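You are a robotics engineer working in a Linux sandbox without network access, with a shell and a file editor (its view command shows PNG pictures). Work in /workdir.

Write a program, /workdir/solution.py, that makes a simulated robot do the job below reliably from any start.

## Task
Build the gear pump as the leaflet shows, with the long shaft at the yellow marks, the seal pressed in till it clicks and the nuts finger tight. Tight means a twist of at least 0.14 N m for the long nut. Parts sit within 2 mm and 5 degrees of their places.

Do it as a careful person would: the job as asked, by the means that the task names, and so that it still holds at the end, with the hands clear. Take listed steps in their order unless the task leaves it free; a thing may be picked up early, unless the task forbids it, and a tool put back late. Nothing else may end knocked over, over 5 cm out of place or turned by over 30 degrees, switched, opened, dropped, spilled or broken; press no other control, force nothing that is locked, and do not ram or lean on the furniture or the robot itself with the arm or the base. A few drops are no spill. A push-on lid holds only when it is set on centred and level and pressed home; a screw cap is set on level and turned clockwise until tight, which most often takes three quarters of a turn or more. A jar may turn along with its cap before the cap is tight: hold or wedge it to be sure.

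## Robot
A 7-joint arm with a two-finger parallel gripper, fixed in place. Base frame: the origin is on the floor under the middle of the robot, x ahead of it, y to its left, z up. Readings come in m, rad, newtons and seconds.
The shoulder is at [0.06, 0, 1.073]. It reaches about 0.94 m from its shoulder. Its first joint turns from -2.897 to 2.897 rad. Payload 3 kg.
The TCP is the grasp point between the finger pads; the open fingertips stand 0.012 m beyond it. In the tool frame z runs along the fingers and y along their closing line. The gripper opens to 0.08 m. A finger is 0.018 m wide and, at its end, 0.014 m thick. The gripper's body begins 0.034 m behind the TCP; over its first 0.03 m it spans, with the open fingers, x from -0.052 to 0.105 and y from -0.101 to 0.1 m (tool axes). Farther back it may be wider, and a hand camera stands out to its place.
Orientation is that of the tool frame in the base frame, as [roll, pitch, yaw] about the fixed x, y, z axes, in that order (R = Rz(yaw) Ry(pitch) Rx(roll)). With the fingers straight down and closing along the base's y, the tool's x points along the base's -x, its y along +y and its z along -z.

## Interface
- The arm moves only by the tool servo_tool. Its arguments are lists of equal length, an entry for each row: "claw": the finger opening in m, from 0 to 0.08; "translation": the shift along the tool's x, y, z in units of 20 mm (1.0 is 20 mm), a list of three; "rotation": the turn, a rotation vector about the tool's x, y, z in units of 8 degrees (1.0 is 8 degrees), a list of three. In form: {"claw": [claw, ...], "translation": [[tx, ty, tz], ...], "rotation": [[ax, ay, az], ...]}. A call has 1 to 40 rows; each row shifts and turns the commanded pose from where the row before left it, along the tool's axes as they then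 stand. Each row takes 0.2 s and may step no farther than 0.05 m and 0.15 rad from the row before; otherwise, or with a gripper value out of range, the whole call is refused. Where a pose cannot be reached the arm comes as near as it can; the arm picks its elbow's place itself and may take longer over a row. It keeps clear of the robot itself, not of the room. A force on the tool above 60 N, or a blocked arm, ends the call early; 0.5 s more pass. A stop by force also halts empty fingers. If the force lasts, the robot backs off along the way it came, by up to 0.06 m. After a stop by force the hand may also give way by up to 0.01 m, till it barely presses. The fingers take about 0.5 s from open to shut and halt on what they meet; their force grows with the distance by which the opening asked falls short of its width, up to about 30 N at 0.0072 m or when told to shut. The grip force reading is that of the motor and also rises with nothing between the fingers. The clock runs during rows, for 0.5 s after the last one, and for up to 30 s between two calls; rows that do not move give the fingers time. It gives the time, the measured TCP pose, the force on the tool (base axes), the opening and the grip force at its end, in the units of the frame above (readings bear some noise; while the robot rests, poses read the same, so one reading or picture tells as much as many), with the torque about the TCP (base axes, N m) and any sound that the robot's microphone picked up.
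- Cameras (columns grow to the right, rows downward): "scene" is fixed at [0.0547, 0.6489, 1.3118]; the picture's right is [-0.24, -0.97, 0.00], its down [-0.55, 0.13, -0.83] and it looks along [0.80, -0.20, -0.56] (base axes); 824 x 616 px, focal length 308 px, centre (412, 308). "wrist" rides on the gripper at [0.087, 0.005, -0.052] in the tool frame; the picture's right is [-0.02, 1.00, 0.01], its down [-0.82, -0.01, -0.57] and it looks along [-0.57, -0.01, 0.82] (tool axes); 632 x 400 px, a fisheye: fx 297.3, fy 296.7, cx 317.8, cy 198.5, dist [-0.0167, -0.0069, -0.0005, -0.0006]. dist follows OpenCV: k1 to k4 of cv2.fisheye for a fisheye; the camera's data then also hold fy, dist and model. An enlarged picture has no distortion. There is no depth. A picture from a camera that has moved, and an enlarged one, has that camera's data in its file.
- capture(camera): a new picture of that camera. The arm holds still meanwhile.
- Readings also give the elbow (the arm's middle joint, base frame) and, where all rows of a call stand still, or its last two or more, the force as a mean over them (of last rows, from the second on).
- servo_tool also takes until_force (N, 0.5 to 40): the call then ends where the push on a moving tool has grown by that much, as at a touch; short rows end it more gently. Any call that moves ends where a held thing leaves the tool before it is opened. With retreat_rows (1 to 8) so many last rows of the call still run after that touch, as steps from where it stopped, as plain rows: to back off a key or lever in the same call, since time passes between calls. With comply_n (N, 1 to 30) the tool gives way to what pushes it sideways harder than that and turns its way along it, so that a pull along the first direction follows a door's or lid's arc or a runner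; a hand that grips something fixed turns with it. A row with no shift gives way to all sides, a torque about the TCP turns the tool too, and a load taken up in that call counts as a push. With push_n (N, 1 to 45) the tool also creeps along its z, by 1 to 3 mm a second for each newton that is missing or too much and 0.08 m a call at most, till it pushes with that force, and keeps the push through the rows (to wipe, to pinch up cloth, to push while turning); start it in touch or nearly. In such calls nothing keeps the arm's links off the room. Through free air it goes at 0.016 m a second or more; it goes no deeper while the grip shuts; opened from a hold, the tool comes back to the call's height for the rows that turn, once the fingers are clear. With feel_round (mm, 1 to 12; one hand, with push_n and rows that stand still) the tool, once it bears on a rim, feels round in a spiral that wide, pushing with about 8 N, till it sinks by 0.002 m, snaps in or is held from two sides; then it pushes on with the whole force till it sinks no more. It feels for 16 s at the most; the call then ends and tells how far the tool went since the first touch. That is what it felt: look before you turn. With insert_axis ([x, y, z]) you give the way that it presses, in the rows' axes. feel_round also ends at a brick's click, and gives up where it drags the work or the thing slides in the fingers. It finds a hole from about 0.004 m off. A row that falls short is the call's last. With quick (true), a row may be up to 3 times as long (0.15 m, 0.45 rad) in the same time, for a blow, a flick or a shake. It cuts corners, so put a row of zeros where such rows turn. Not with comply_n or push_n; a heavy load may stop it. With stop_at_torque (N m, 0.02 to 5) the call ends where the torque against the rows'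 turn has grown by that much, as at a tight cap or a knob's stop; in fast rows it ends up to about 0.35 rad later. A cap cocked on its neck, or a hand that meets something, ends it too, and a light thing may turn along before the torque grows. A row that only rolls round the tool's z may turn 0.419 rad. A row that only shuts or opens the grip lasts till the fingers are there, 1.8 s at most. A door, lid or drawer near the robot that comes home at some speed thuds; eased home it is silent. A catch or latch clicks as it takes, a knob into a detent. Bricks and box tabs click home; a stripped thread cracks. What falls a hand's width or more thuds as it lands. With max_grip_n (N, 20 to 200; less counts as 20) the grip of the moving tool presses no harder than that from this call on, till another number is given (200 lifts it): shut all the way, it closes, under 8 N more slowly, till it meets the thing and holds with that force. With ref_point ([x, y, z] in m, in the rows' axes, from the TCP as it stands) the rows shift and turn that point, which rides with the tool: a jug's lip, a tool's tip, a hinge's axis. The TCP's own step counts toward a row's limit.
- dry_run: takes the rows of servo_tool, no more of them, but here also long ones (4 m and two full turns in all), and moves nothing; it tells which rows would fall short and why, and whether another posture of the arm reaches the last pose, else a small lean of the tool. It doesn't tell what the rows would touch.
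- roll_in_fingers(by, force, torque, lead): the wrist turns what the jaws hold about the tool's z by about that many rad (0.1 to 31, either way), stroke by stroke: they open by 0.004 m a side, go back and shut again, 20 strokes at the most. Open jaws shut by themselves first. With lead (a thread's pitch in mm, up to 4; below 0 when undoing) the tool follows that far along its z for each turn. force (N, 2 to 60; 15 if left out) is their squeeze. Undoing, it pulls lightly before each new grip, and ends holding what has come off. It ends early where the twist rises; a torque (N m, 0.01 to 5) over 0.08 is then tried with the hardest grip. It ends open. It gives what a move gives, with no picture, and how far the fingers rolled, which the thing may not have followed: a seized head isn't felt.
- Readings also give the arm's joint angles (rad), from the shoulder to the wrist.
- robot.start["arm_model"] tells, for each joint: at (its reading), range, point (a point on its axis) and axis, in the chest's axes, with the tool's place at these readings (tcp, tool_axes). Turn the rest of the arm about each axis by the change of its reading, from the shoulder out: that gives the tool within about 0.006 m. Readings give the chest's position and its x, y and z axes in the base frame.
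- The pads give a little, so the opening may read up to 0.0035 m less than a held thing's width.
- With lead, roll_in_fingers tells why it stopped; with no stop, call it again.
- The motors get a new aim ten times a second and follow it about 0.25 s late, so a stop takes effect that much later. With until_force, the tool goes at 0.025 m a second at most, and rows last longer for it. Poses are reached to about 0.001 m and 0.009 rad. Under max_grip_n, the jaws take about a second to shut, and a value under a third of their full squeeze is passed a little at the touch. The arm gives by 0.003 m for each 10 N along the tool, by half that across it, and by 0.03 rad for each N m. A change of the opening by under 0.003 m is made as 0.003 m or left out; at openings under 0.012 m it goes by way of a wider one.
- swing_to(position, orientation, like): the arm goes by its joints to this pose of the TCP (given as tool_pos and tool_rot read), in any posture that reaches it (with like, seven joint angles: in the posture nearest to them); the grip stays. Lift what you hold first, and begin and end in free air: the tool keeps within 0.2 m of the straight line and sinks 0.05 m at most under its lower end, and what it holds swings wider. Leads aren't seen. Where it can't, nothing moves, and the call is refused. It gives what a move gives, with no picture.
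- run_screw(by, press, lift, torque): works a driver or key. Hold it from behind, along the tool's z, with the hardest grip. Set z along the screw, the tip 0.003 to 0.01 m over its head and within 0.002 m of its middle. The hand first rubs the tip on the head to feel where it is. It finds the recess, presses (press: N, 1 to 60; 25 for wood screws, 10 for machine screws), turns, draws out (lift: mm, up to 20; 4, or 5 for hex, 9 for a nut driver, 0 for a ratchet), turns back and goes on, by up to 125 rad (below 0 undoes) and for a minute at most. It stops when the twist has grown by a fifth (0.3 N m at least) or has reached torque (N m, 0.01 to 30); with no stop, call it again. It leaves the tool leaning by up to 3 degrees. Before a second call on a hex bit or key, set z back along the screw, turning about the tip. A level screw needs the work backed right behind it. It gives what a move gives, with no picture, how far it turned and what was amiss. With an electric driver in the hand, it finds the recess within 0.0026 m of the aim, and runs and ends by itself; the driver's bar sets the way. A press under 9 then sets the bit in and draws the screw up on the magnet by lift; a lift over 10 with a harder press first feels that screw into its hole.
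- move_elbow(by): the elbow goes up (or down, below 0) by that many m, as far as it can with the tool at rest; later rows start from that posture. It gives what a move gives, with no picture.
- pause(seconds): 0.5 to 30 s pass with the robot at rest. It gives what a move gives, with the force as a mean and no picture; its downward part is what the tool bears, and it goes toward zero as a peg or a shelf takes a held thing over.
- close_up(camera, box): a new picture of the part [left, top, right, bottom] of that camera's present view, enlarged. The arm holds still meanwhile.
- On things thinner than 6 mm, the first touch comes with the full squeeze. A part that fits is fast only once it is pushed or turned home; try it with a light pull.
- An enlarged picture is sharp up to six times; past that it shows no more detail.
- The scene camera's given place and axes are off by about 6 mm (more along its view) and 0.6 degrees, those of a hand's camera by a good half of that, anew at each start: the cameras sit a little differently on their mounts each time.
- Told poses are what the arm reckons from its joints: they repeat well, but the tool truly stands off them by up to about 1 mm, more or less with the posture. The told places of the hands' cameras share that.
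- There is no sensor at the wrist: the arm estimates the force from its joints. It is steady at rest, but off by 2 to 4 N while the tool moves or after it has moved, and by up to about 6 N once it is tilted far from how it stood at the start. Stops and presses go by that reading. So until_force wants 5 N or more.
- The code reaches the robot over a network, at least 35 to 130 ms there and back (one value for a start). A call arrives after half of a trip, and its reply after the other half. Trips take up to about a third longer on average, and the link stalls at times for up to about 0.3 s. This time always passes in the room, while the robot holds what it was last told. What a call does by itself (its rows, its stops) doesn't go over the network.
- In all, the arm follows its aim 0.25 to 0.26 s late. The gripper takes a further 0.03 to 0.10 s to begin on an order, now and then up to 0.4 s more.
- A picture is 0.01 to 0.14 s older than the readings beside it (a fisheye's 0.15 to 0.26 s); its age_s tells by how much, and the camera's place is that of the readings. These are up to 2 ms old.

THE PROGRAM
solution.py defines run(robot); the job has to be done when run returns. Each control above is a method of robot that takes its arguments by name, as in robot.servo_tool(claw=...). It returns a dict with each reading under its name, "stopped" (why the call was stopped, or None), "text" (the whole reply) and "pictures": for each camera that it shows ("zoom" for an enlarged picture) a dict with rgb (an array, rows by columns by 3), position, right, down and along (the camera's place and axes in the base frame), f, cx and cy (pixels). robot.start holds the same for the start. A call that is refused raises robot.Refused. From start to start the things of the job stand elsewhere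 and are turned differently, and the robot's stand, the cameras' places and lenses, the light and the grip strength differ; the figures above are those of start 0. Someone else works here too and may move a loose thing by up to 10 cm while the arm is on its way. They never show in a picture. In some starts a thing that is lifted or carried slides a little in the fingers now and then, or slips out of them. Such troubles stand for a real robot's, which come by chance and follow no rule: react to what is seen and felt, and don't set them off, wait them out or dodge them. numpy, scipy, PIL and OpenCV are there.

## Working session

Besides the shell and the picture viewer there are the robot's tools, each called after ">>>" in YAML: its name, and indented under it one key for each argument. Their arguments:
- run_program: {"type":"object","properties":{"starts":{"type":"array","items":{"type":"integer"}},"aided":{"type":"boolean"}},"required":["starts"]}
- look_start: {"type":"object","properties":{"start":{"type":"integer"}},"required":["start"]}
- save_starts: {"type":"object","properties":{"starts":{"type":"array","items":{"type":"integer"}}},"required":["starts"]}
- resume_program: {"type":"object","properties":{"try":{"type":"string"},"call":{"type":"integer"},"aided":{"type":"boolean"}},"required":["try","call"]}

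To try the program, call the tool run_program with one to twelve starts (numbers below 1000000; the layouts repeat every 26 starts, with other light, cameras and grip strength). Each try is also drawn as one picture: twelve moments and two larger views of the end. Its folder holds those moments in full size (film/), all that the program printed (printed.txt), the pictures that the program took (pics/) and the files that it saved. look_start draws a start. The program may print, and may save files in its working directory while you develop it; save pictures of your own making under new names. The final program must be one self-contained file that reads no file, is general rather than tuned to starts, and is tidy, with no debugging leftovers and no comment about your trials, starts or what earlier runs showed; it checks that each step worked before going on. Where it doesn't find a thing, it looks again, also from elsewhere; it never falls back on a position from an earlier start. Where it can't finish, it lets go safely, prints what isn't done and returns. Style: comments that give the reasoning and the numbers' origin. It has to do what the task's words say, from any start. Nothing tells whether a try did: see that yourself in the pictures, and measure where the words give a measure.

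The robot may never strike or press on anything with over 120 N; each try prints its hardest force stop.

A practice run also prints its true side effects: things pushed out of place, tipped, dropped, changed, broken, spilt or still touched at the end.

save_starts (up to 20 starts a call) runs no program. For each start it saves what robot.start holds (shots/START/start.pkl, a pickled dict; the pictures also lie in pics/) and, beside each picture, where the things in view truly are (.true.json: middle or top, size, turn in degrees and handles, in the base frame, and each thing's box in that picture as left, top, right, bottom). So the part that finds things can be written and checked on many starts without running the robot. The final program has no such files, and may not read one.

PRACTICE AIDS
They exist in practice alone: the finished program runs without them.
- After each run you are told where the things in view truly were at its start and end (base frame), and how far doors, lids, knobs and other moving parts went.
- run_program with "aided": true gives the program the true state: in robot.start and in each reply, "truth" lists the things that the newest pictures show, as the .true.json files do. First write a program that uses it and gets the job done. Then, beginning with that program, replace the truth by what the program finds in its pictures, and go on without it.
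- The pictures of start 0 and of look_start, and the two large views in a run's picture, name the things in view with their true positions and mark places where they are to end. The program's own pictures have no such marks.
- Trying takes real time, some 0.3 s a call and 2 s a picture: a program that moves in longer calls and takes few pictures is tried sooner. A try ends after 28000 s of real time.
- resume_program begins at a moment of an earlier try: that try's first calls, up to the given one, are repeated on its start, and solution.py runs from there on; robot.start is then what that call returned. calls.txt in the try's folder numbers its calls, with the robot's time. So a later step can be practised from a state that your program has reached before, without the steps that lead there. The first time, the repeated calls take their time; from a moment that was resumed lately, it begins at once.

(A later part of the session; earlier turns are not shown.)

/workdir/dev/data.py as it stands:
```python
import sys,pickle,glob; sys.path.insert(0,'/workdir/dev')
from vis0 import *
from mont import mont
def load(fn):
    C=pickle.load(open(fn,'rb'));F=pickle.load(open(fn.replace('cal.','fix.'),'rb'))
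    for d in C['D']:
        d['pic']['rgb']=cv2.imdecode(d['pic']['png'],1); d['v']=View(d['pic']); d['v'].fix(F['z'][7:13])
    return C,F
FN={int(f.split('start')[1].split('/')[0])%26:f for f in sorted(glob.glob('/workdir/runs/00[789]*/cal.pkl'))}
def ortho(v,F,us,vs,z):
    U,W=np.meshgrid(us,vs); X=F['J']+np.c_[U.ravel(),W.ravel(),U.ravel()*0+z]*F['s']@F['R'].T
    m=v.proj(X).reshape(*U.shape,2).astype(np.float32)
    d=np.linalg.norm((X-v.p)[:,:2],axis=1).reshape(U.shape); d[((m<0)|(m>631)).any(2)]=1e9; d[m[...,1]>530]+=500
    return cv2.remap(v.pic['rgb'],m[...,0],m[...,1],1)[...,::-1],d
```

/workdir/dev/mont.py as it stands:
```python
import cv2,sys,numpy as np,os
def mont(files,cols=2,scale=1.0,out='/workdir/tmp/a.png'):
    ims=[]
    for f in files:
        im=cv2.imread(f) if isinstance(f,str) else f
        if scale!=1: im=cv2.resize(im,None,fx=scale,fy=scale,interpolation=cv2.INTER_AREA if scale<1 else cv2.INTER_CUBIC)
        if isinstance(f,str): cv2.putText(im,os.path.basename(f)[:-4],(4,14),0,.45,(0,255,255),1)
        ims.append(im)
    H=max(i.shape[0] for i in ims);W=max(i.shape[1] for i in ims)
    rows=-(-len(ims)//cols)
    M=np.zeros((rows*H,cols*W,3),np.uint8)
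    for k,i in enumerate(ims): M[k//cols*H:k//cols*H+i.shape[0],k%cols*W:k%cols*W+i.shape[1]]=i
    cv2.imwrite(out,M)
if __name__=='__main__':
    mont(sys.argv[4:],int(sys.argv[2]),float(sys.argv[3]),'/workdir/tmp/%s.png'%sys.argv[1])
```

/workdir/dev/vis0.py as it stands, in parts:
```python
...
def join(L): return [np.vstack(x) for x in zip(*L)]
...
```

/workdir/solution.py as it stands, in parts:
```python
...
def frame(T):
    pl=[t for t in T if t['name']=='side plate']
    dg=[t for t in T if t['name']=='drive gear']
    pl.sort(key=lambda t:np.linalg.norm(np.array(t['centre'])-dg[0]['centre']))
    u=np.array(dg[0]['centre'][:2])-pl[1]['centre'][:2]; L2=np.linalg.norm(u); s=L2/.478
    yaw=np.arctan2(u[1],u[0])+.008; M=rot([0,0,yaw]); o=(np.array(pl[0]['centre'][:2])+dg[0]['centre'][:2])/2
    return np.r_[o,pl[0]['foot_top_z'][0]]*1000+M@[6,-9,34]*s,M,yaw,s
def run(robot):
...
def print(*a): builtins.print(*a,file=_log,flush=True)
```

View /workdir/tmp/a.png

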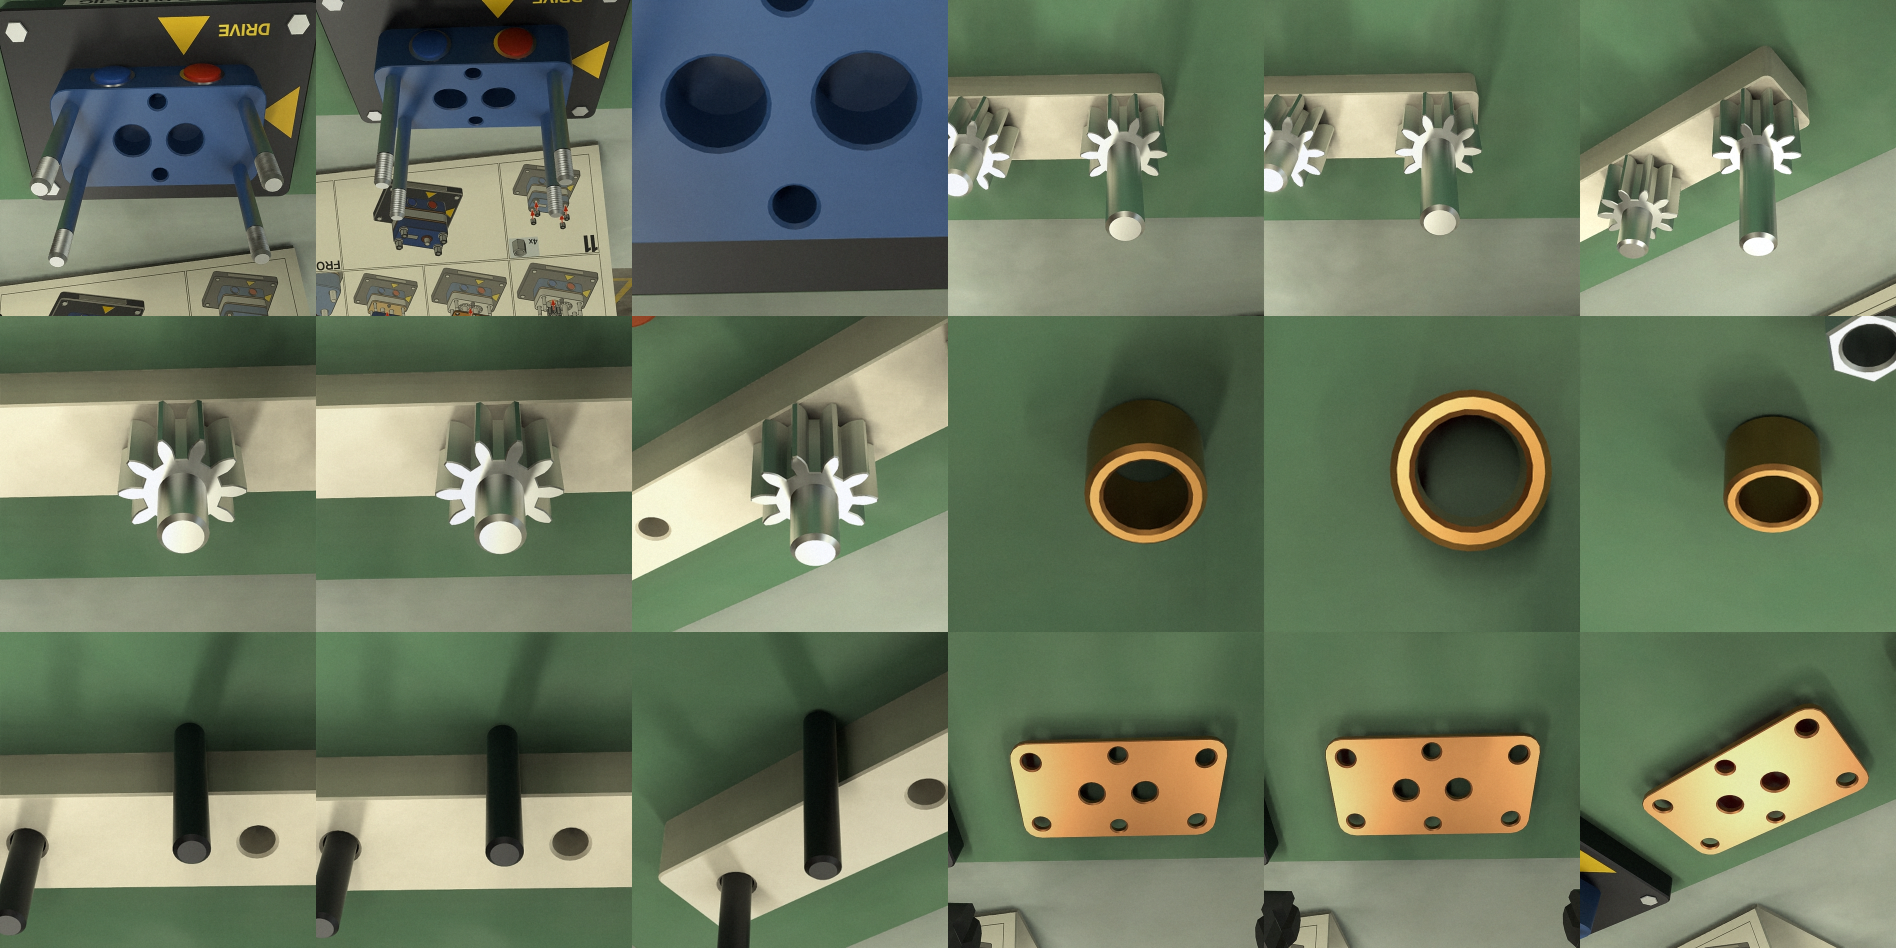

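View /workdir/tmp/b.png

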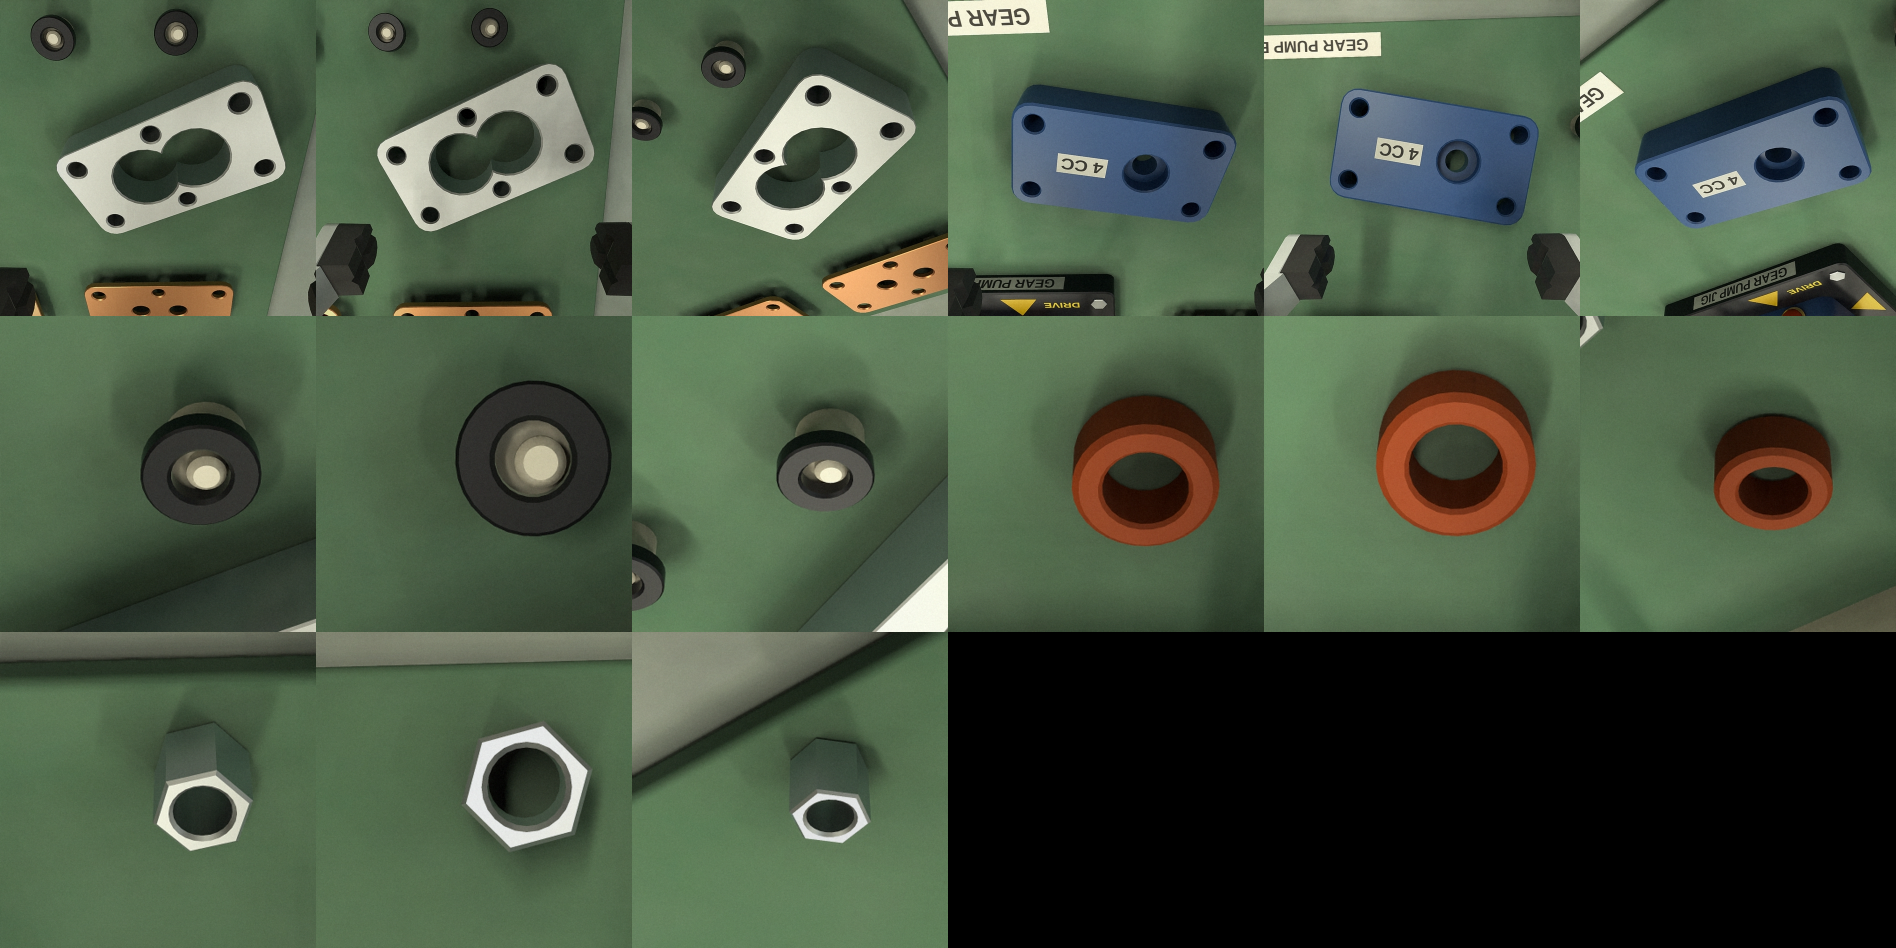

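```bash
cd /workdir && cat tmp/ba.py | tail -30; python3 -c "
import pickle
print(pickle.load(open('tmp/fix0.pkl','rb')))"; ls runs/006_start0/film; cat runs/006_start0/calls.txt | head -5
```

```text
    for it in range(3):
        E=[]
        for i,v in enumerate(V):
            X[i],e=fitview(v,X[i],G,[[5,3,2][it]]); E.append(e)
        cache={}
        def f(z):
            k=z[:len(keys)].tobytes()
            if k not in cache: cache[k]=model(dict(zip(keys,z)))[0]
            P=cache[k]; xs=z[len(keys):].reshape(-1,6)
            return np.concatenate([((v.proj(place(x,P))-e[0])*e[1]).sum(1)[e[2]] for v,x,e in zip(V,xs,E)])
        r=least_squares(f,np.r_[[G[k] for k in keys],np.ravel(X)],loss='cauchy',f_scale=.4,max_nfev=12)
        G=dict(zip(keys,r.x)); X=list(r.x[len(keys):].reshape(-1,6))
    print(st,{k:round(float(v),2) for k,v in G.items()},np.median(abs(r.fun)))
    P=model(G)[0]
    mont([draw(V[i],place(X[i],P),E[i],1.5) for i in (0,5)],2,1,f'tmp/ba{st}.png')
    for name,idx,ff in(('all',range(14),0),('all+f',range(14),1),('vertical',[0,4,5,7,8,9,11,12],0)):
        def f(z):
            out=[]
            for i in idx:
                v=V[i];v.fix(z[7:13]); v.f=v.pic['f']*(1+z[13]/100*ff)
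                e=E[i]; out.append(((v.proj(place(z[:6],P,z[6]/100))-e[0])*e[1]).sum(1)[e[2]])
            return np.r_[np.concatenate(out),z[7:]*.1]
        r=least_squares(f,np.r_[np.zeros(6),s0*100,np.zeros(7)],loss='soft_l1',f_scale=1.5)
        z=r.x;print(name,'jig',M.T@(J+z[:3]-o),'rot',z[3:6]*10,'s',z[6],'cam',z[7:],np.median(abs(r.fun)))
        if name=='all':
            f(z); pickle.dump(dict(z=z,J=J+z[:3],R=rv(z[3:6]/100)@M),open(f'tmp/fix{st}.pkl','wb'))
            for i in idx:
                v=V[i];e=E[i]
                x=least_squares(lambda x:((v.proj(place(x,P,z[6]/100))-e[0])*e[1]).sum(1)[e[2]],z[:6],loss='cauchy',f_scale=.4).x
                print('   ',i,M.T@(x[:3]-z[:3]),M.T@(x[3:]-z[3:6])*10)
{'z': array([ 1.14973253e+00,  7.87846245e-01, -5.23604333e-01, -5.38826716e-02,
       -1.67426427e-01,  7.42733978e-01,  1.04980570e+02, -4.09018256e+00,
        2.21788995e+00,  2.80880876e+00,  7.12496838e+00, -9.11190595e+00,
        4.08694217e+00,  0.00000000e+00]), 'J': array([675.00494282, 474.88967454, 792.11639567]), 'R': array([[ 6.35789979e-01,  7.71860281e-01, -1.67624903e-03],
       [-7.71860688e-01,  6.35791471e-01,  5.32603850e-04],
       [ 1.47684059e-03,  9.55206539e-04,  9.99998453e-01]])}
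00_0s.png
01_12s.png
02_29s.png
03_41s.png
04_51s.png
05_64s.png
06_75s.png
07_88s.png
08_99s.png
09_114s.png
10_128s.png
11_135s.png
1 2.0 s servo_tool
2 3.9 s servo_tool
3 4.0 s close_up
4 5.1 s servo_tool
5 5.1 s close_up
```

View /workdir/runs/006_start0/film.png

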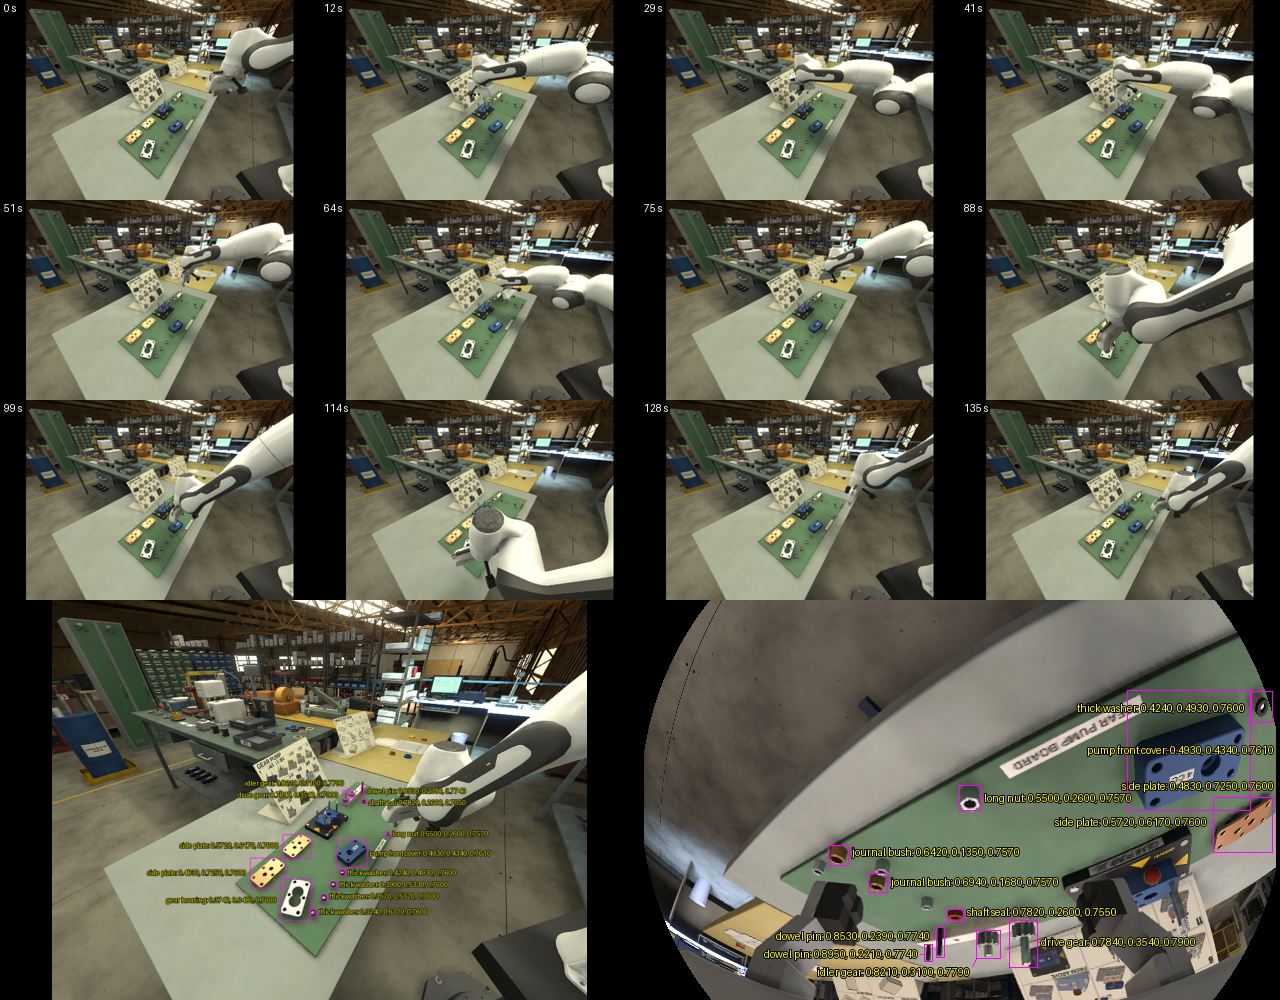

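```bash
mkdir -p /workdir/src && cd /workdir && python3 - <<'E'
import pickle
s=pickle.load(open('shots/0/start.pkl','rb'))
for k,v in s.items():
    if k=='pictures':
        for c,p in v.items(): print(c,{a:(b if a!='rgb' else b.shape) for a,b in p.items()})
    elif k!='text': print(k,v)
E
sed -n 1,12p runs/008_start104/log.txt; cat > tmp/m.py <<'E'
import sys; sys.path.insert(0,'dev')
from data import *
ims=[]
for l in (0,3,10,17,20,24):
    C,F=load(FN[l]); ims.append(C['D'][0]['pic']['rgb'][...,::-1].copy())
mont(ims,3,1,'tmp/a.png')
E
python3 tmp/m.py
```

```text
stopped None
t 0.0
tool_pos [0.4316, 0.2217, 1.0385]
tool_rot [-3.141, 0.0, 3.142]
contact_force [0.0, 0.0, 0.0]
moment [0.0, 0.0, 0.0]
grip_width 0.08
gripper_force 0.0
joint angles [0.511, -0.307, 0.026, 2.491, 0.009, 0.956, 0.529]
elbow [0.0442, -0.0059, 1.399]
chest position [-0.0001, -0.0, 1.073]
chest axes [[1.0, 0.0004, 0.0], [-0.0004, 1.0, 0.0], [0.0, 0.0, 1.0]]
scene {'position': array([0.0547, 0.6489, 1.3118]), 'right': array([-0.2369, -0.9715,  0.    ]), 'down': array([-0.5453,  0.133 , -0.8277]), 'along': array([ 0.8041, -0.1961, -0.5612]), 'f': 307.7, 'cx': 412.0, 'cy': 308.0, 'age_s': 0.082, 'rgb': (616, 824, 3)}
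wrist {'position': array([0.3443, 0.2258, 1.0897]), 'right': array([ 0.0151,  0.9999, -0.0059]), 'down': array([ 0.8214, -0.0091,  0.5702]), 'along': array([ 0.57  , -0.0134, -0.8215]), 'f': 297.3, 'cx': 317.8, 'cy': 198.5, 'fy': 296.7, 'dist': array([-0.0167, -0.0069, -0.0005, -0.0006]), 'model': 'fisheye', 'age_s': 0.248, 'rgb': (400, 632, 3)}
arm_model {'at': [0.51103, -0.307, 0.02548, 2.49128, 0.0096, 0.95679, 0.52953], 'range': [[-2.86234, 2.86234], [-1.72788, 1.72788], [-2.86234, 2.86234], [0.10472, 3.03687], [-2.86234, 2.86234], [-0.57596, 3.12414], [-3.64774, 2.07694]], 'point': [[0.06, 0.0, 0.0], [0.06, 0.0, 0.0], [-0.0233, -0.0467, 0.3012], [0.0443, -0.0064, 0.3261], [0.3557, 0.177, 0.1725], [0.3557, 0.177, 0.1725], [0.4317, 0.2215, 0.0655]], 'axis': [[0.0, 0.0, 1.0], [-0.4891, 0.8722, 0.0], [-0.2636, -0.1478, 0.9533], [-0.5101, 0.8601, -0.0077], [0.7054, 0.4132, -0.5759], [-0.5054, 0.8629, 0.0001], [0.0001, 0.0002, -1.0]], 'slides': [False, False, False, False, False, False, False], 'tcp': [0.4317, 0.2215, -0.0345], 'tool_axes': [[-1.0, -0.0004, -0.0001], [-0.0004, 1.0, 0.0002], [0.0001, 0.0002, -1.0]]}
t: 2.5
tool_pos: [0.5039, 0.342, 1.1299]
tool_rot: [3.138, -0.253, -2.487]
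contact_force: [-0.2, 1.1, 2.4]
moment: [-0.27, -0.09, -0.17]
grip_width: 0.0799
gripper_force: 0.2
joint angles: [0.66, 0.169, -0.003, 1.66, 0.003, 1.566, 0.0]
elbow: [0.166, 0.0818, 1.3709]
chest position: [-0.0, 0.0, 1.073]
chest axes: [[1.0, -0.0001, 0.0], [0.0001, 1.0, 0.0], [0.0, 0.0, 1.0]]
wide 4.1 taken [ 0.6 -0.2  0. ] [0.66, 0.168, -0.003, 1.66, 0.003, 1.566, 0.002]
```

View /workdir/tmp/a.png

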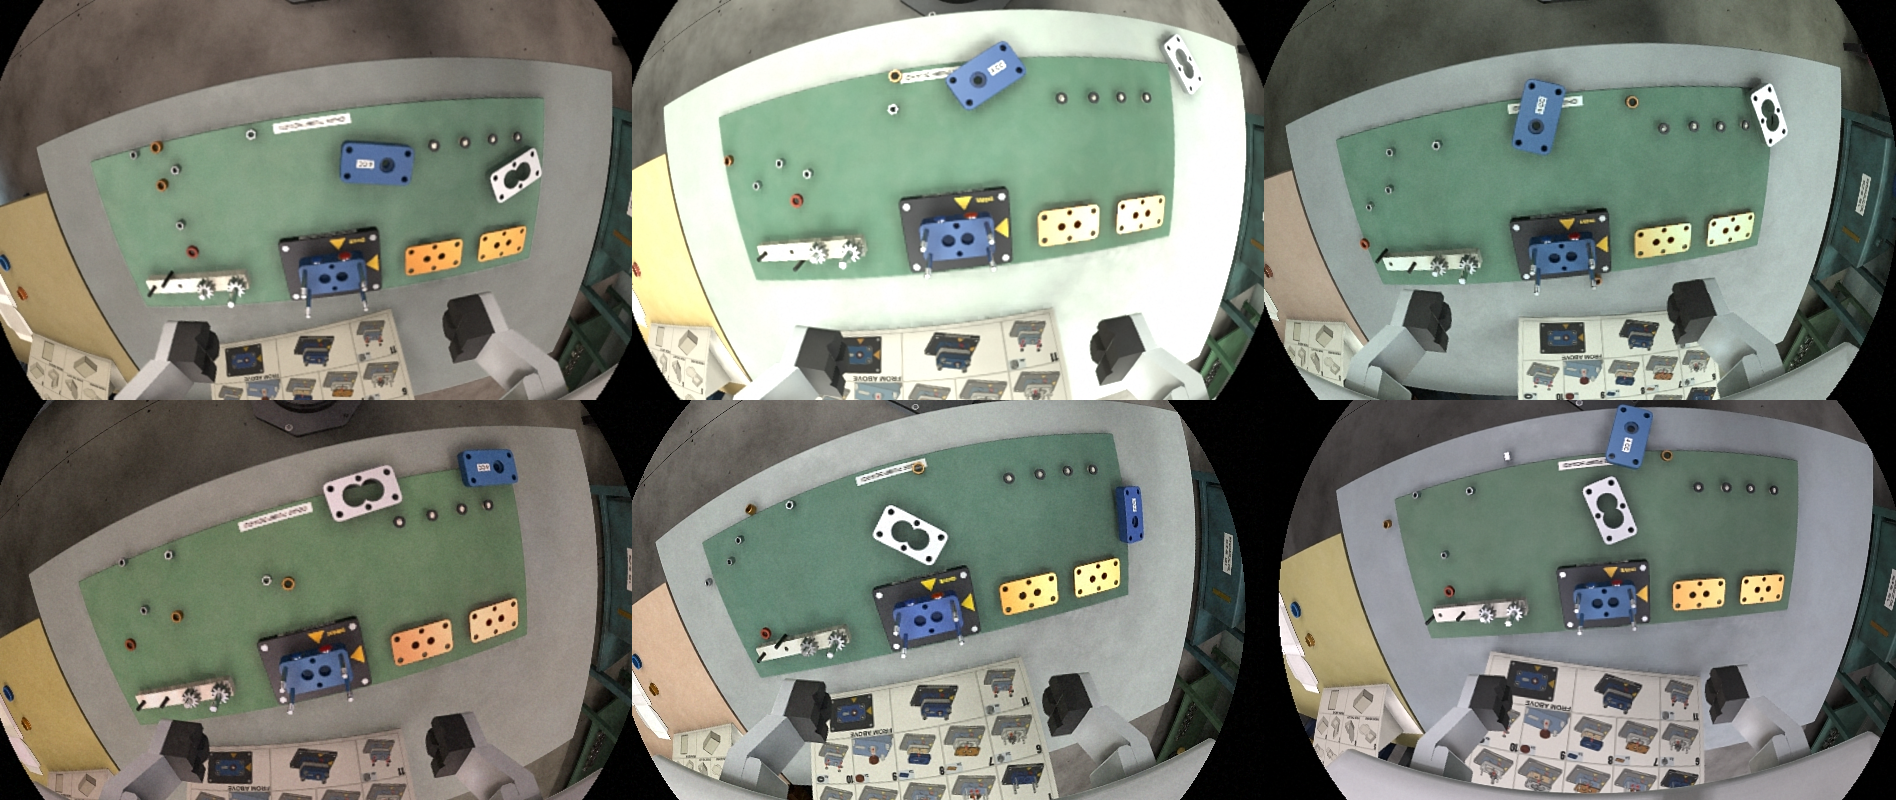

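```bash
cd /workdir && cat > dev/core.py <<'E'
import numpy as np, cv2, pickle, time, builtins, base64
from scipy.optimize import least_squares
from scipy.spatial.transform import Rotation
np.set_printoptions(precision=2,suppress=True,linewidth=200)
X,Y,Z=np.eye(3)
def rot(v): return cv2.Rodrigues(np.asarray(v,float))[0]
def rotvec(R): return Rotation.from_matrix(R).as_rotvec()
norm=np.linalg.norm
def unit(v): return v/norm(v,axis=-1,keepdims=True)
class Pose:
    def __init__(s,p=(0,0,0),R=np.eye(3)): s.p=np.array(p,float); s.R=np.array(R,float)
    def __matmul__(s,o):
        if isinstance(o,Pose): return Pose(s.p+s.R@o.p,s.R@o.R)
        return s.p+np.asarray(o,float)@s.R.T
    def inv(s): return Pose(-s.p@s.R,s.R.T)
    def __add__(s,d): return Pose(s.p+d,s.R)
    def nudged(s,x): return s@Pose(x[:3],rot(np.asarray(x[3:6])/1000))
    def twist(s): return np.r_[s.p,rotvec(s.R)*1000]
    def __repr__(s): return str(s.twist())
def down(yaw,pitch=0,roll=0):
    c,s=np.cos(yaw),np.sin(yaw)
    return np.array([[c,s,0],[s,-c,0],[0,0,-1.]])@rot([0,pitch,0])@rot([roll,0,0])
def campose(w):
    U,_,V=np.linalg.svd(np.c_[w['right'],w['down'],w['along']]); return Pose(np.array(w['position'])*1000,U@V)
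class View:
    def __init__(s,pic,fix=np.zeros(6)):
        s.rgb=pic['rgb']; s.told=campose(pic); s.pose=s.told.nudged(fix)
        s.f=pic['f']; s.c=np.array([pic['cx'],pic['cy']])-.5
        s.g=cv2.GaussianBlur(s.rgb.astype(np.float32),(0,0),.8)
        s.pic=pic
    def proj(s,P):
        q=(P-s.pose.p)@s.pose.R; return s.c+s.f*q[...,:2]/q[...,2:]
    def sample(s,uv):
        m=uv.astype(np.float32); m=m if m.ndim==3 else m[None]
        return cv2.remap(s.g,m[...,0],m[...,1],cv2.INTER_CUBIC,borderMode=cv2.BORDER_REPLICATE).reshape(uv.shape[:-1]+(3,))
    def edges(s,P,N,T,S,r):
        uv=s.proj(P); t=unit(s.proj(P+T*.05)-uv)
        n=np.c_[t[:,1],-t[:,0]]; n*=np.where((n*(s.proj(P+N*.05)-uv)).sum(1)<0,-1,1)[:,None]
        k=np.arange(-r-1,r+1.01,.5)
        pr=s.sample(uv[:,None]+n[:,None]*k[None,:,None])
        d=pr[:,:-2]-pr[:,2:]; k=k[1:-1]
        g=np.where(S[:,None]==0,np.sqrt((d*d).mean(2)),d.mean(2)*S[:,None])
        peak=np.zeros_like(g,bool); peak[:,1:-1]=(g[:,1:-1]>=g[:,:-2])&(g[:,1:-1]>g[:,2:])&(g[:,1:-1]>2)
        i=(peak*np.sqrt(g.clip(0))*np.exp(-.5*(k/r/.8)**2)).argmax(1); ok=peak.any(1); i=i.clip(1,len(k)-2); j=np.arange(len(i))
        a,b,c=g[j,i-1],g[j,i],g[j,i+1]
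        d=k[i]+.5*(.5*(a-c)/np.minimum(a-2*b+c,-1e-6)).clip(-1,1)
        ok&=(uv>r+2).all(1)&(uv<np.array(s.rgb.shape[1::-1])-r-3).all(1)
        return uv+n*d[:,None],n,ok
def circle(x,y,z,r,sg=1,n=36,S=1):
    a=(np.arange(n)+.5)*2*np.pi/n; N=np.c_[np.cos(a),np.sin(a),0*a]
    return np.c_[np.array([x,y,z])+N*r,N*sg,-N[:,1],N[:,0],0*a,0*a+S]
def poly(pts,z,n=6,S=1,m0=.2):
    pts=np.array(pts,float); L=[];c=pts.mean(0)
    for a,b in zip(pts,np.roll(pts,-1,0)):
        t=unit(b-a); m=np.array([t[1],-t[0]]); m*=np.sign(m@(a-c))
        for u in np.linspace(m0,1-m0,n): L.append(np.r_[a+(b-a)*u,z,m,0,t,0,S])
    return np.array(L)
def hexagon(x,y,r): t=np.arange(6)*np.pi/3; return np.c_[x+r*np.cos(t),y+r*np.sin(t)]
def jig_model():
    L=[]
    for a in(1,-1):
        L+=[circle(a*13.5,0,0,9.9,-1,48),circle(0,a*21.5,0,4.85,-1)]
        for b in(1,-1): L+=[circle(a*42,b*19,62.5,3.0,1,24),poly(hexagon(a*69,b*49,5.5),-24.65,3)]
    L+=[poly([(-26.2,-54.1),(-.8,-54.1),(-13.5,-34.8)],-25.7,12),poly([(-75.1,-16.2),(-75.1,16.2),(-54.8,0)],-25.7,12)]
    return np.vstack(L)
JIG=jig_model()
def scaled(M,s): M=M.copy(); M[:,:3]*=s; return M
def edges(v,pose,M,r): return v.edges(pose@M[:,:3],M[:,3:6]@pose.R.T,M[:,6:9]@pose.R.T,M[:,9],r)
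def slide(v,pose,M,reach,step):
    """coarse search across the line of sight"""
    k=np.arange(-reach,reach+1e-6,step); D=np.stack(np.meshgrid(k,k),-1).reshape(-1,2)
    q=v.pose.inv()@(pose@M[:,:3]); sh=D[:,None,:]*(v.f/q[:,2])[None,:,None]
    a=v.sample(v.proj(pose@(M[:,:3]-M[:,3:6]*step*.7))+sh); b=v.sample(v.proj(pose@(M[:,:3]+M[:,3:6]*step*.7))+sh)
    d=a-b; g=np.where(M[:,9]==0,np.sqrt((d*d).mean(2)),d.mean(2)*M[:,9])
    return pose+v.pose.R[:,:2]@D[g.clip(-40,40).sum(1).argmax()]
def fit(V,pose,M,sig,radii=(10,6,4,3,2),prior=None):
    prior=prior or pose; x=(prior.inv()@pose).twist()
    for r in radii:
        E=[edges(v,prior.nudged(x),M,r) for v in V]
        def f(x):
            P=prior.nudged(x)@M[:,:3]; c=r/5
            e=np.concatenate([((v.proj(P)-e[0])*e[1]).sum(1)[e[2]] for v,e in zip(V,E)])
            return np.r_[np.sign(e)*c*np.sqrt(np.log1p((e/c)**2)),x/sig]
        res=least_squares(f,x,method='lm',diff_step=None); x=res.x
    return prior.nudged(x),(abs(res.fun[:-6])<.55).sum()/len(M)/len(V)
def draw(v,P,k=1):
    im=cv2.resize(v.rgb[...,::-1],None,fx=k,fy=k,interpolation=cv2.INTER_CUBIC)
    for u in v.proj(P): cv2.circle(im,tuple((((u+.5)*k-.5)*16).astype(int).clip(-9999,99999)),10,(0,0,255),-1,cv2.LINE_AA,4)
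    return im
class Arm:
    def __init__(s,robot,start=None):
        start=start or robot.start
        s.r=robot; s.take(start)
        w=s.w=start['pictures']['wrist']; s.mount=s.pose.inv()@campose(w); s.fix=np.zeros(6)
        m=start['arm_model']; c=np.array(start['chest position'])
        s.q0=np.array(m['at']); s.lim=np.array(m['range']); s.pts=(np.array(m['point'])+c)*1000; s.ax=np.array(m['axis'])
        s.tcp0=(np.array(m['tcp'])+c)*1000; s.R0=np.array(m['tool_axes']).T
        if 'tool_pos' in robot.start: s.take(robot.start)
        s.claw=min(80,s.width); s.aim=s.pose
    def fk(s,q):
        R=np.eye(3);t=np.zeros(3);A=[];P=[]
        for a,p,d in zip(s.ax,s.pts,q-s.q0):
            A.append(R@a);P.append(R@p+t)
            R=R@rot(a*d); t=P[-1]-R@p
        p=R@s.tcp0+t; A=np.array(A)
        return p,R@s.R0,np.c_[np.cross(A,p-np.array(P))/300,A].T
    def ik(s,pose):
        p,R=pose.p,pose.R
        d=p-s.pts[0]; az=np.arctan2(d[1],d[0]); y=np.arctan2(R[0,1],-R[1,1])
        q7=(az+np.pi-y+3.93)%(2*np.pi)-3.93
        q=np.array([az,.5,0,1.7,0,.9,q7]); fr=[0,1,3,4,5,6]
        for i in range(40):
            pp,RR,J=s.fk(q); e=np.r_[(p-pp)/300,rotvec(R@RR.T)]
            if norm(e)<1e-3:
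                return q if (q>s.lim[:,0]+.05).all() and (q<s.lim[:,1]-.05).all() and q[3]>.66 else None
            J=J[:,fr]; dq=np.linalg.solve(J.T@J+1e-4*np.eye(6),J.T@e); q[fr]+=dq/max(1,abs(dq).max()/.4)
    def take(s,o):
        s.o=o; s.pose=Pose(np.array(o['tool_pos'])*1000,Rotation.from_euler('xyz',o['tool_rot']).as_matrix()); s.q=np.array(o['joint angles']); s.width=o['grip_width']*1000
        s.F=np.array(o['contact_force']); return o
    def go(s,pose,claw=None,step=30,rest=0,turn=.14,**kw):
        if claw is not None: s.claw=claw
        r=rotvec(s.aim.R.T@pose.R); d=pose.p-s.aim.p
        n=int(max(1,np.ceil(norm(d)/step),np.ceil(norm(r)/turn)))
        T=[((s.aim.R@rot(r*i/n)).T@d/n/20).tolist() for i in range(n)]
        o=s.take(s.r.servo_tool(claw=[s.claw/1000]*(n+rest),translation=T+[[0,0,0]]*rest,rotation=[(r/n/np.radians(8)).tolist()]*n+[[0,0,0]]*rest,**kw))
        s.aim=pose
        if o['stopped'] or norm(s.pose.p-pose.p)>3 or 'push_n' in kw or 'comply_n' in kw: print('   SYNC',o['stopped'],s.pose.p-pose.p); s.aim=s.pose
        return o
    def swing(s,pose):
        q=s.ik(pose)
        if q is None: print('no ik'); return False
        try: o=s.take(s.r.swing_to(position=(pose.p/1000).tolist(),orientation=Rotation.from_matrix(pose.R).as_euler('xyz').tolist(),like=q.tolist()))
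        except s.r.Refused as e: print('refused',e); return False
        s.aim=pose
        if o['stopped'] or norm(s.pose.p-pose.p)>3: print('   SYNC',o['stopped'],s.pose.p-pose.p); s.aim=s.pose
        return True
    def wait(s,t=1.): return s.take(s.r.pause(seconds=t))
    def zoom(s,P,half):
        q=(s.pose@s.mount.nudged(s.fix)).inv()@P; w=s.w
        th=np.arctan2(np.hypot(q[0],q[1]),q[2]); k=w['dist']
        td=th*(1+k[0]*th**2+k[1]*th**4+k[2]*th**6+k[3]*th**8)
        c=np.array([w['cx'],w['cy']])+w['f']*td*q[:2]/np.hypot(q[0],q[1])
        h=w['f']*half/norm(q)
        box=[max(0,c[0]-h),max(0,c[1]-h),min(632,c[0]+h),min(400,c[1]+h)]
        s.last=s.r.close_up(camera='wrist',box=[int(b) for b in box])
        return View(s.last['pictures']['zoom'],s.fix)
    def look(s,P,R,dist,up=0):
        if not s.swing(Pose(np.array(P)-R@(s.mount@(np.array([0,-np.sin(up),np.cos(up)])*dist)),R)): return False
        s.wait(); return True
def frame(T):
    pl=[t for t in T if t['name']=='side plate']
    dg=[t for t in T if t['name']=='drive gear']
    pl.sort(key=lambda t:norm(np.array(t['centre'])-dg[0]['centre']))
    u=np.array(dg[0]['centre'][:2])-pl[1]['centre'][:2]; L2=norm(u); s=L2/.478
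    yaw=np.arctan2(u[1],u[0])+.008; M=rot([0,0,yaw]); o=(np.array(pl[0]['centre'][:2])+dg[0]['centre'][:2])/2
    return Pose(np.r_[o,pl[0]['foot_top_z'][0]]*1000+M@[6,-9,34]*s,M),s
def heading(v): return np.arctan2(v[1],v[0])
def calibrate(a,J,s0):
    yaw=heading(J.R[:,0]); V=[];UV=[]; M=scaled(JIG,s0); K=JIG[::9,:3]
    for dy,tilt,dist in [(0,0,330),(0,0,200),(0,-.3,260),(-1.57,0,200),(-1.57,.4,200),(-1.57,0,330),(1.57,0,330),(1.57,.4,200),(1.57,0,200),(2.9,.6,260),(2.9,.6,180)]:
        if a.look(J.p,down(yaw-np.pi/2+dy,tilt),dist):
            v=a.zoom(J.p+Z*10,80); P,q=fit([v],slide(v,J,M,10,2),M,np.r_[99,99,99,30,30,30])
            V.append(v); UV.append(v.proj(P@(K*s0)))
    def f(z):
        out=[]
        for v,uv in zip(V,UV):
            v.pose=v.told.nudged(z[7:13]); out.append((v.proj(J.nudged(z)@(K*z[6]/100))-uv).ravel()*200/v.f)
        return np.r_[np.concatenate(out),z[7:13]*.01]
    r=least_squares(f,np.r_[np.zeros(6),s0*100,np.zeros(6)]); z=r.x
    print('cal',z,r.fun.std()); a.fix=z[7:13]
    return J.nudged(z),z[6]/100
_log=None
def print(*a):
    global _log
    _log=_log or open('log.txt','w'); builtins.print(*a,file=_log,flush=True)
def pack(v,tag): p=dict(v.pic); p['png']=cv2.imencode('.png',p.pop('rgb'))[1]; p['tag']=tag; return p
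def unpack(p,fix): p=dict(p); p['rgb']=cv2.imdecode(p['png'],1); return View(p,fix)
def extra(o):
    return ' | '.join(l for l in o['text'].split('\n') if l.split(':')[0] not in ('t','tool_pos','tool_rot','contact_force','moment','grip_width','gripper_force','joint angles','elbow','chest position','chest axes'))[:600]
E
cat dev/core.py > solution.py; cat >> solution.py <<'E'
def run(robot):
    a=Arm(robot); T=robot.start['truth']; J,s=frame(T)
    J,s=calibrate(a,J,s); yaw=heading(J.R[:,0]); D=[]
    st=dict(robot.start); st['pictures']={'wrist':{k:v for k,v in st['pictures']['wrist'].items() if k!='rgb'}}
    seen=set()
    a.swing(Pose(J.p+Z*200,down(yaw))); a.wait()
    for t in T:
        if t['name'] in seen: continue
        seen.add(t['name']); P=np.r_[t['centre'][:2],t['foot_top_z'][1]]*1000; az=heading(P-a.pts[0])
        half=max(t['size'][:2])*550+6
        for tilt in (.6,.7,.8,.9):
            if a.look(P,down(az,tilt),200,tilt-.6): D.append(pack(a.zoom(P,half),t['name'])); break
        for tilt in (.2,.3,.4,.5):
            if a.look(P,down(az+np.pi,-tilt),200): D.append(pack(a.zoom(np.array(t['centre'])*1000,max(t['size'])*550+6),t['name'])); break
    sc=robot.start['pictures']['scene']; C=campose(sc)
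    P=C@[60,0,420]; h=heading(P-C.p)
    for dy,cl in ((0,80),(np.pi/2,80),(np.pi,0),(np.pi,20)):
        if a.swing(Pose(P,rot(C.R[:,0]*-.55)@down(h+dy))):
            a.go(a.aim,claw=cl,rest=4)
            u=412+sc['f']*60/420
            for hh,up in ((100,30),(30,10)):
                p=robot.close_up(camera='scene',box=[int(u-hh),308-hh-up,int(u+hh),308+hh-up])['pictures']['zoom']
                p=pack(View(p),'hand'); p['tool']=a.pose.twist(); D.append(p)
    a.go(a.aim,claw=20,rest=4); D.append(pack(a.zoom(a.pose.p,30),'fingers'))
    pickle.dump(dict(D=D,T=T,J=J.twist(),s=s,fix=a.fix,start=st),open('cal.pkl','wb'))
E
```

```text
(no output)
```

>>> run_program:
  starts: [0]
  aided: true

```text
start 0: the program ran to its end; ended at 195 s after 113 calls; force stops 0; side effects: none; picture: runs/010_start0/film.png
truly, at the start (base frame, m): drive gear middle [0.784, 0.354, 0.79], turned -50.0 degrees; idler gear middle [0.821, 0.31, 0.779], turned -50.0 degrees; journal bush middle [0.694, 0.168, 0.757], turned -76.0 degrees; dowel pin middle [0.853, 0.239, 0.774], turned 159.0 degrees; side plate middle [0.572, 0.617, 0.76], turned -50.0 degrees; journal bush middle [0.642, 0.135, 0.757], turned -178.0 degrees; dowel pin middle [0.895, 0.221, 0.774], turned 91.0 degrees; side plate middle [0.483, 0.725, 0.76], turned -50.0 degrees; gear housing middle [0.374, 0.648, 0.76], turned -27.0 degrees; pump front cover middle [0.493, 0.434, 0.761], turned -61.0 degrees; thick washer middle [0.324, 0.611, 0.76], turned 121.0 degrees; thick washer middle [0.357, 0.572, 0.76], turned -68.0 degrees; thick washer middle [0.39, 0.533, 0.76], turned -56.0 degrees; thick washer middle [0.424, 0.493, 0.76], turned 108.0 degrees; shaft seal middle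 [0.782, 0.26, 0.755], turned 153.0 degrees; long nut middle [0.55, 0.26, 0.757], turned 144.0 degrees
truly, at the end (base frame, m): drive gear middle [0.784, 0.355, 0.79], turned -50.0 degrees; idler gear middle [0.821, 0.31, 0.779], turned -50.0 degrees; journal bush middle [0.694, 0.168, 0.757], turned -76.0 degrees; side plate middle [0.572, 0.618, 0.76], turned -50.0 degrees; journal bush middle [0.641, 0.135, 0.757], turned -178.0 degrees; side plate middle [0.483, 0.725, 0.76], turned -50.0 degrees; gear housing middle [0.374, 0.648, 0.76], turned -27.0 degrees; pump front cover middle [0.493, 0.435, 0.761], turned -61.0 degrees; thick washer middle [0.324, 0.611, 0.76], turned 121.0 degrees; thick washer middle [0.357, 0.572, 0.76], turned -68.0 degrees; thick washer middle [0.39, 0.534, 0.76], turned -56.0 degrees; thick washer middle [0.424, 0.494, 0.76], turned 108.0 degrees; long nut middle [0.55, 0.261, 0.757], turned 144.0 degrees; long nut middle [0.657, 0.181, 0.757], turned -46.0 degrees; gear pump board middle [0.607, 0.42, 0.755], turned -50.0 degrees; pump rear cover middle [0.666, 0.485, 0.802], turned -56.0 degrees
```

```bash
cd /workdir && cat runs/010_start0/log.txt; cat > tmp/m.py <<'E'
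import sys; sys.path.insert(0,'dev')
from core import *; from mont import mont
from builtins import print
C=pickle.load(open('runs/010_start0/cal.pkl','rb'))
print(C['J'],C['s'],[d['tag'] for d in C['D']])
mont([unpack(d,C['fix']).rgb[...,::-1].copy() for d in C['D'] if d['tag'] in('hand','fingers')],4,.75,'tmp/a.png')
mont([unpack(d,C['fix']).rgb[...,::-1].copy() for d in C['D'] if d['tag'] not in('hand','fingers')],7,.42,'tmp/b.png')
E
python3 tmp/m.py
```

```text
cal [ 0.2   0.06  0.28  1.37 -1.21  1.15 99.88 -4.27  2.25  3.06  7.66 -7.9   2.38] 0.10125546402196052
[ 675.05  475.03  792.26    0.74   -1.74 -880.04] 0.9987590401648929 ['drive gear', 'drive gear', 'idler gear', 'idler gear', 'journal bush', 'journal bush', 'dowel pin', 'dowel pin', 'side plate', 'side plate', 'gear housing', 'gear housing', 'pump front cover', 'pump front cover', 'thick washer', 'thick washer', 'shaft seal', 'shaft seal', 'long nut', 'long nut', 'hand', 'hand', 'hand', 'hand', 'hand', 'hand', 'hand', 'hand', 'fingers']
```

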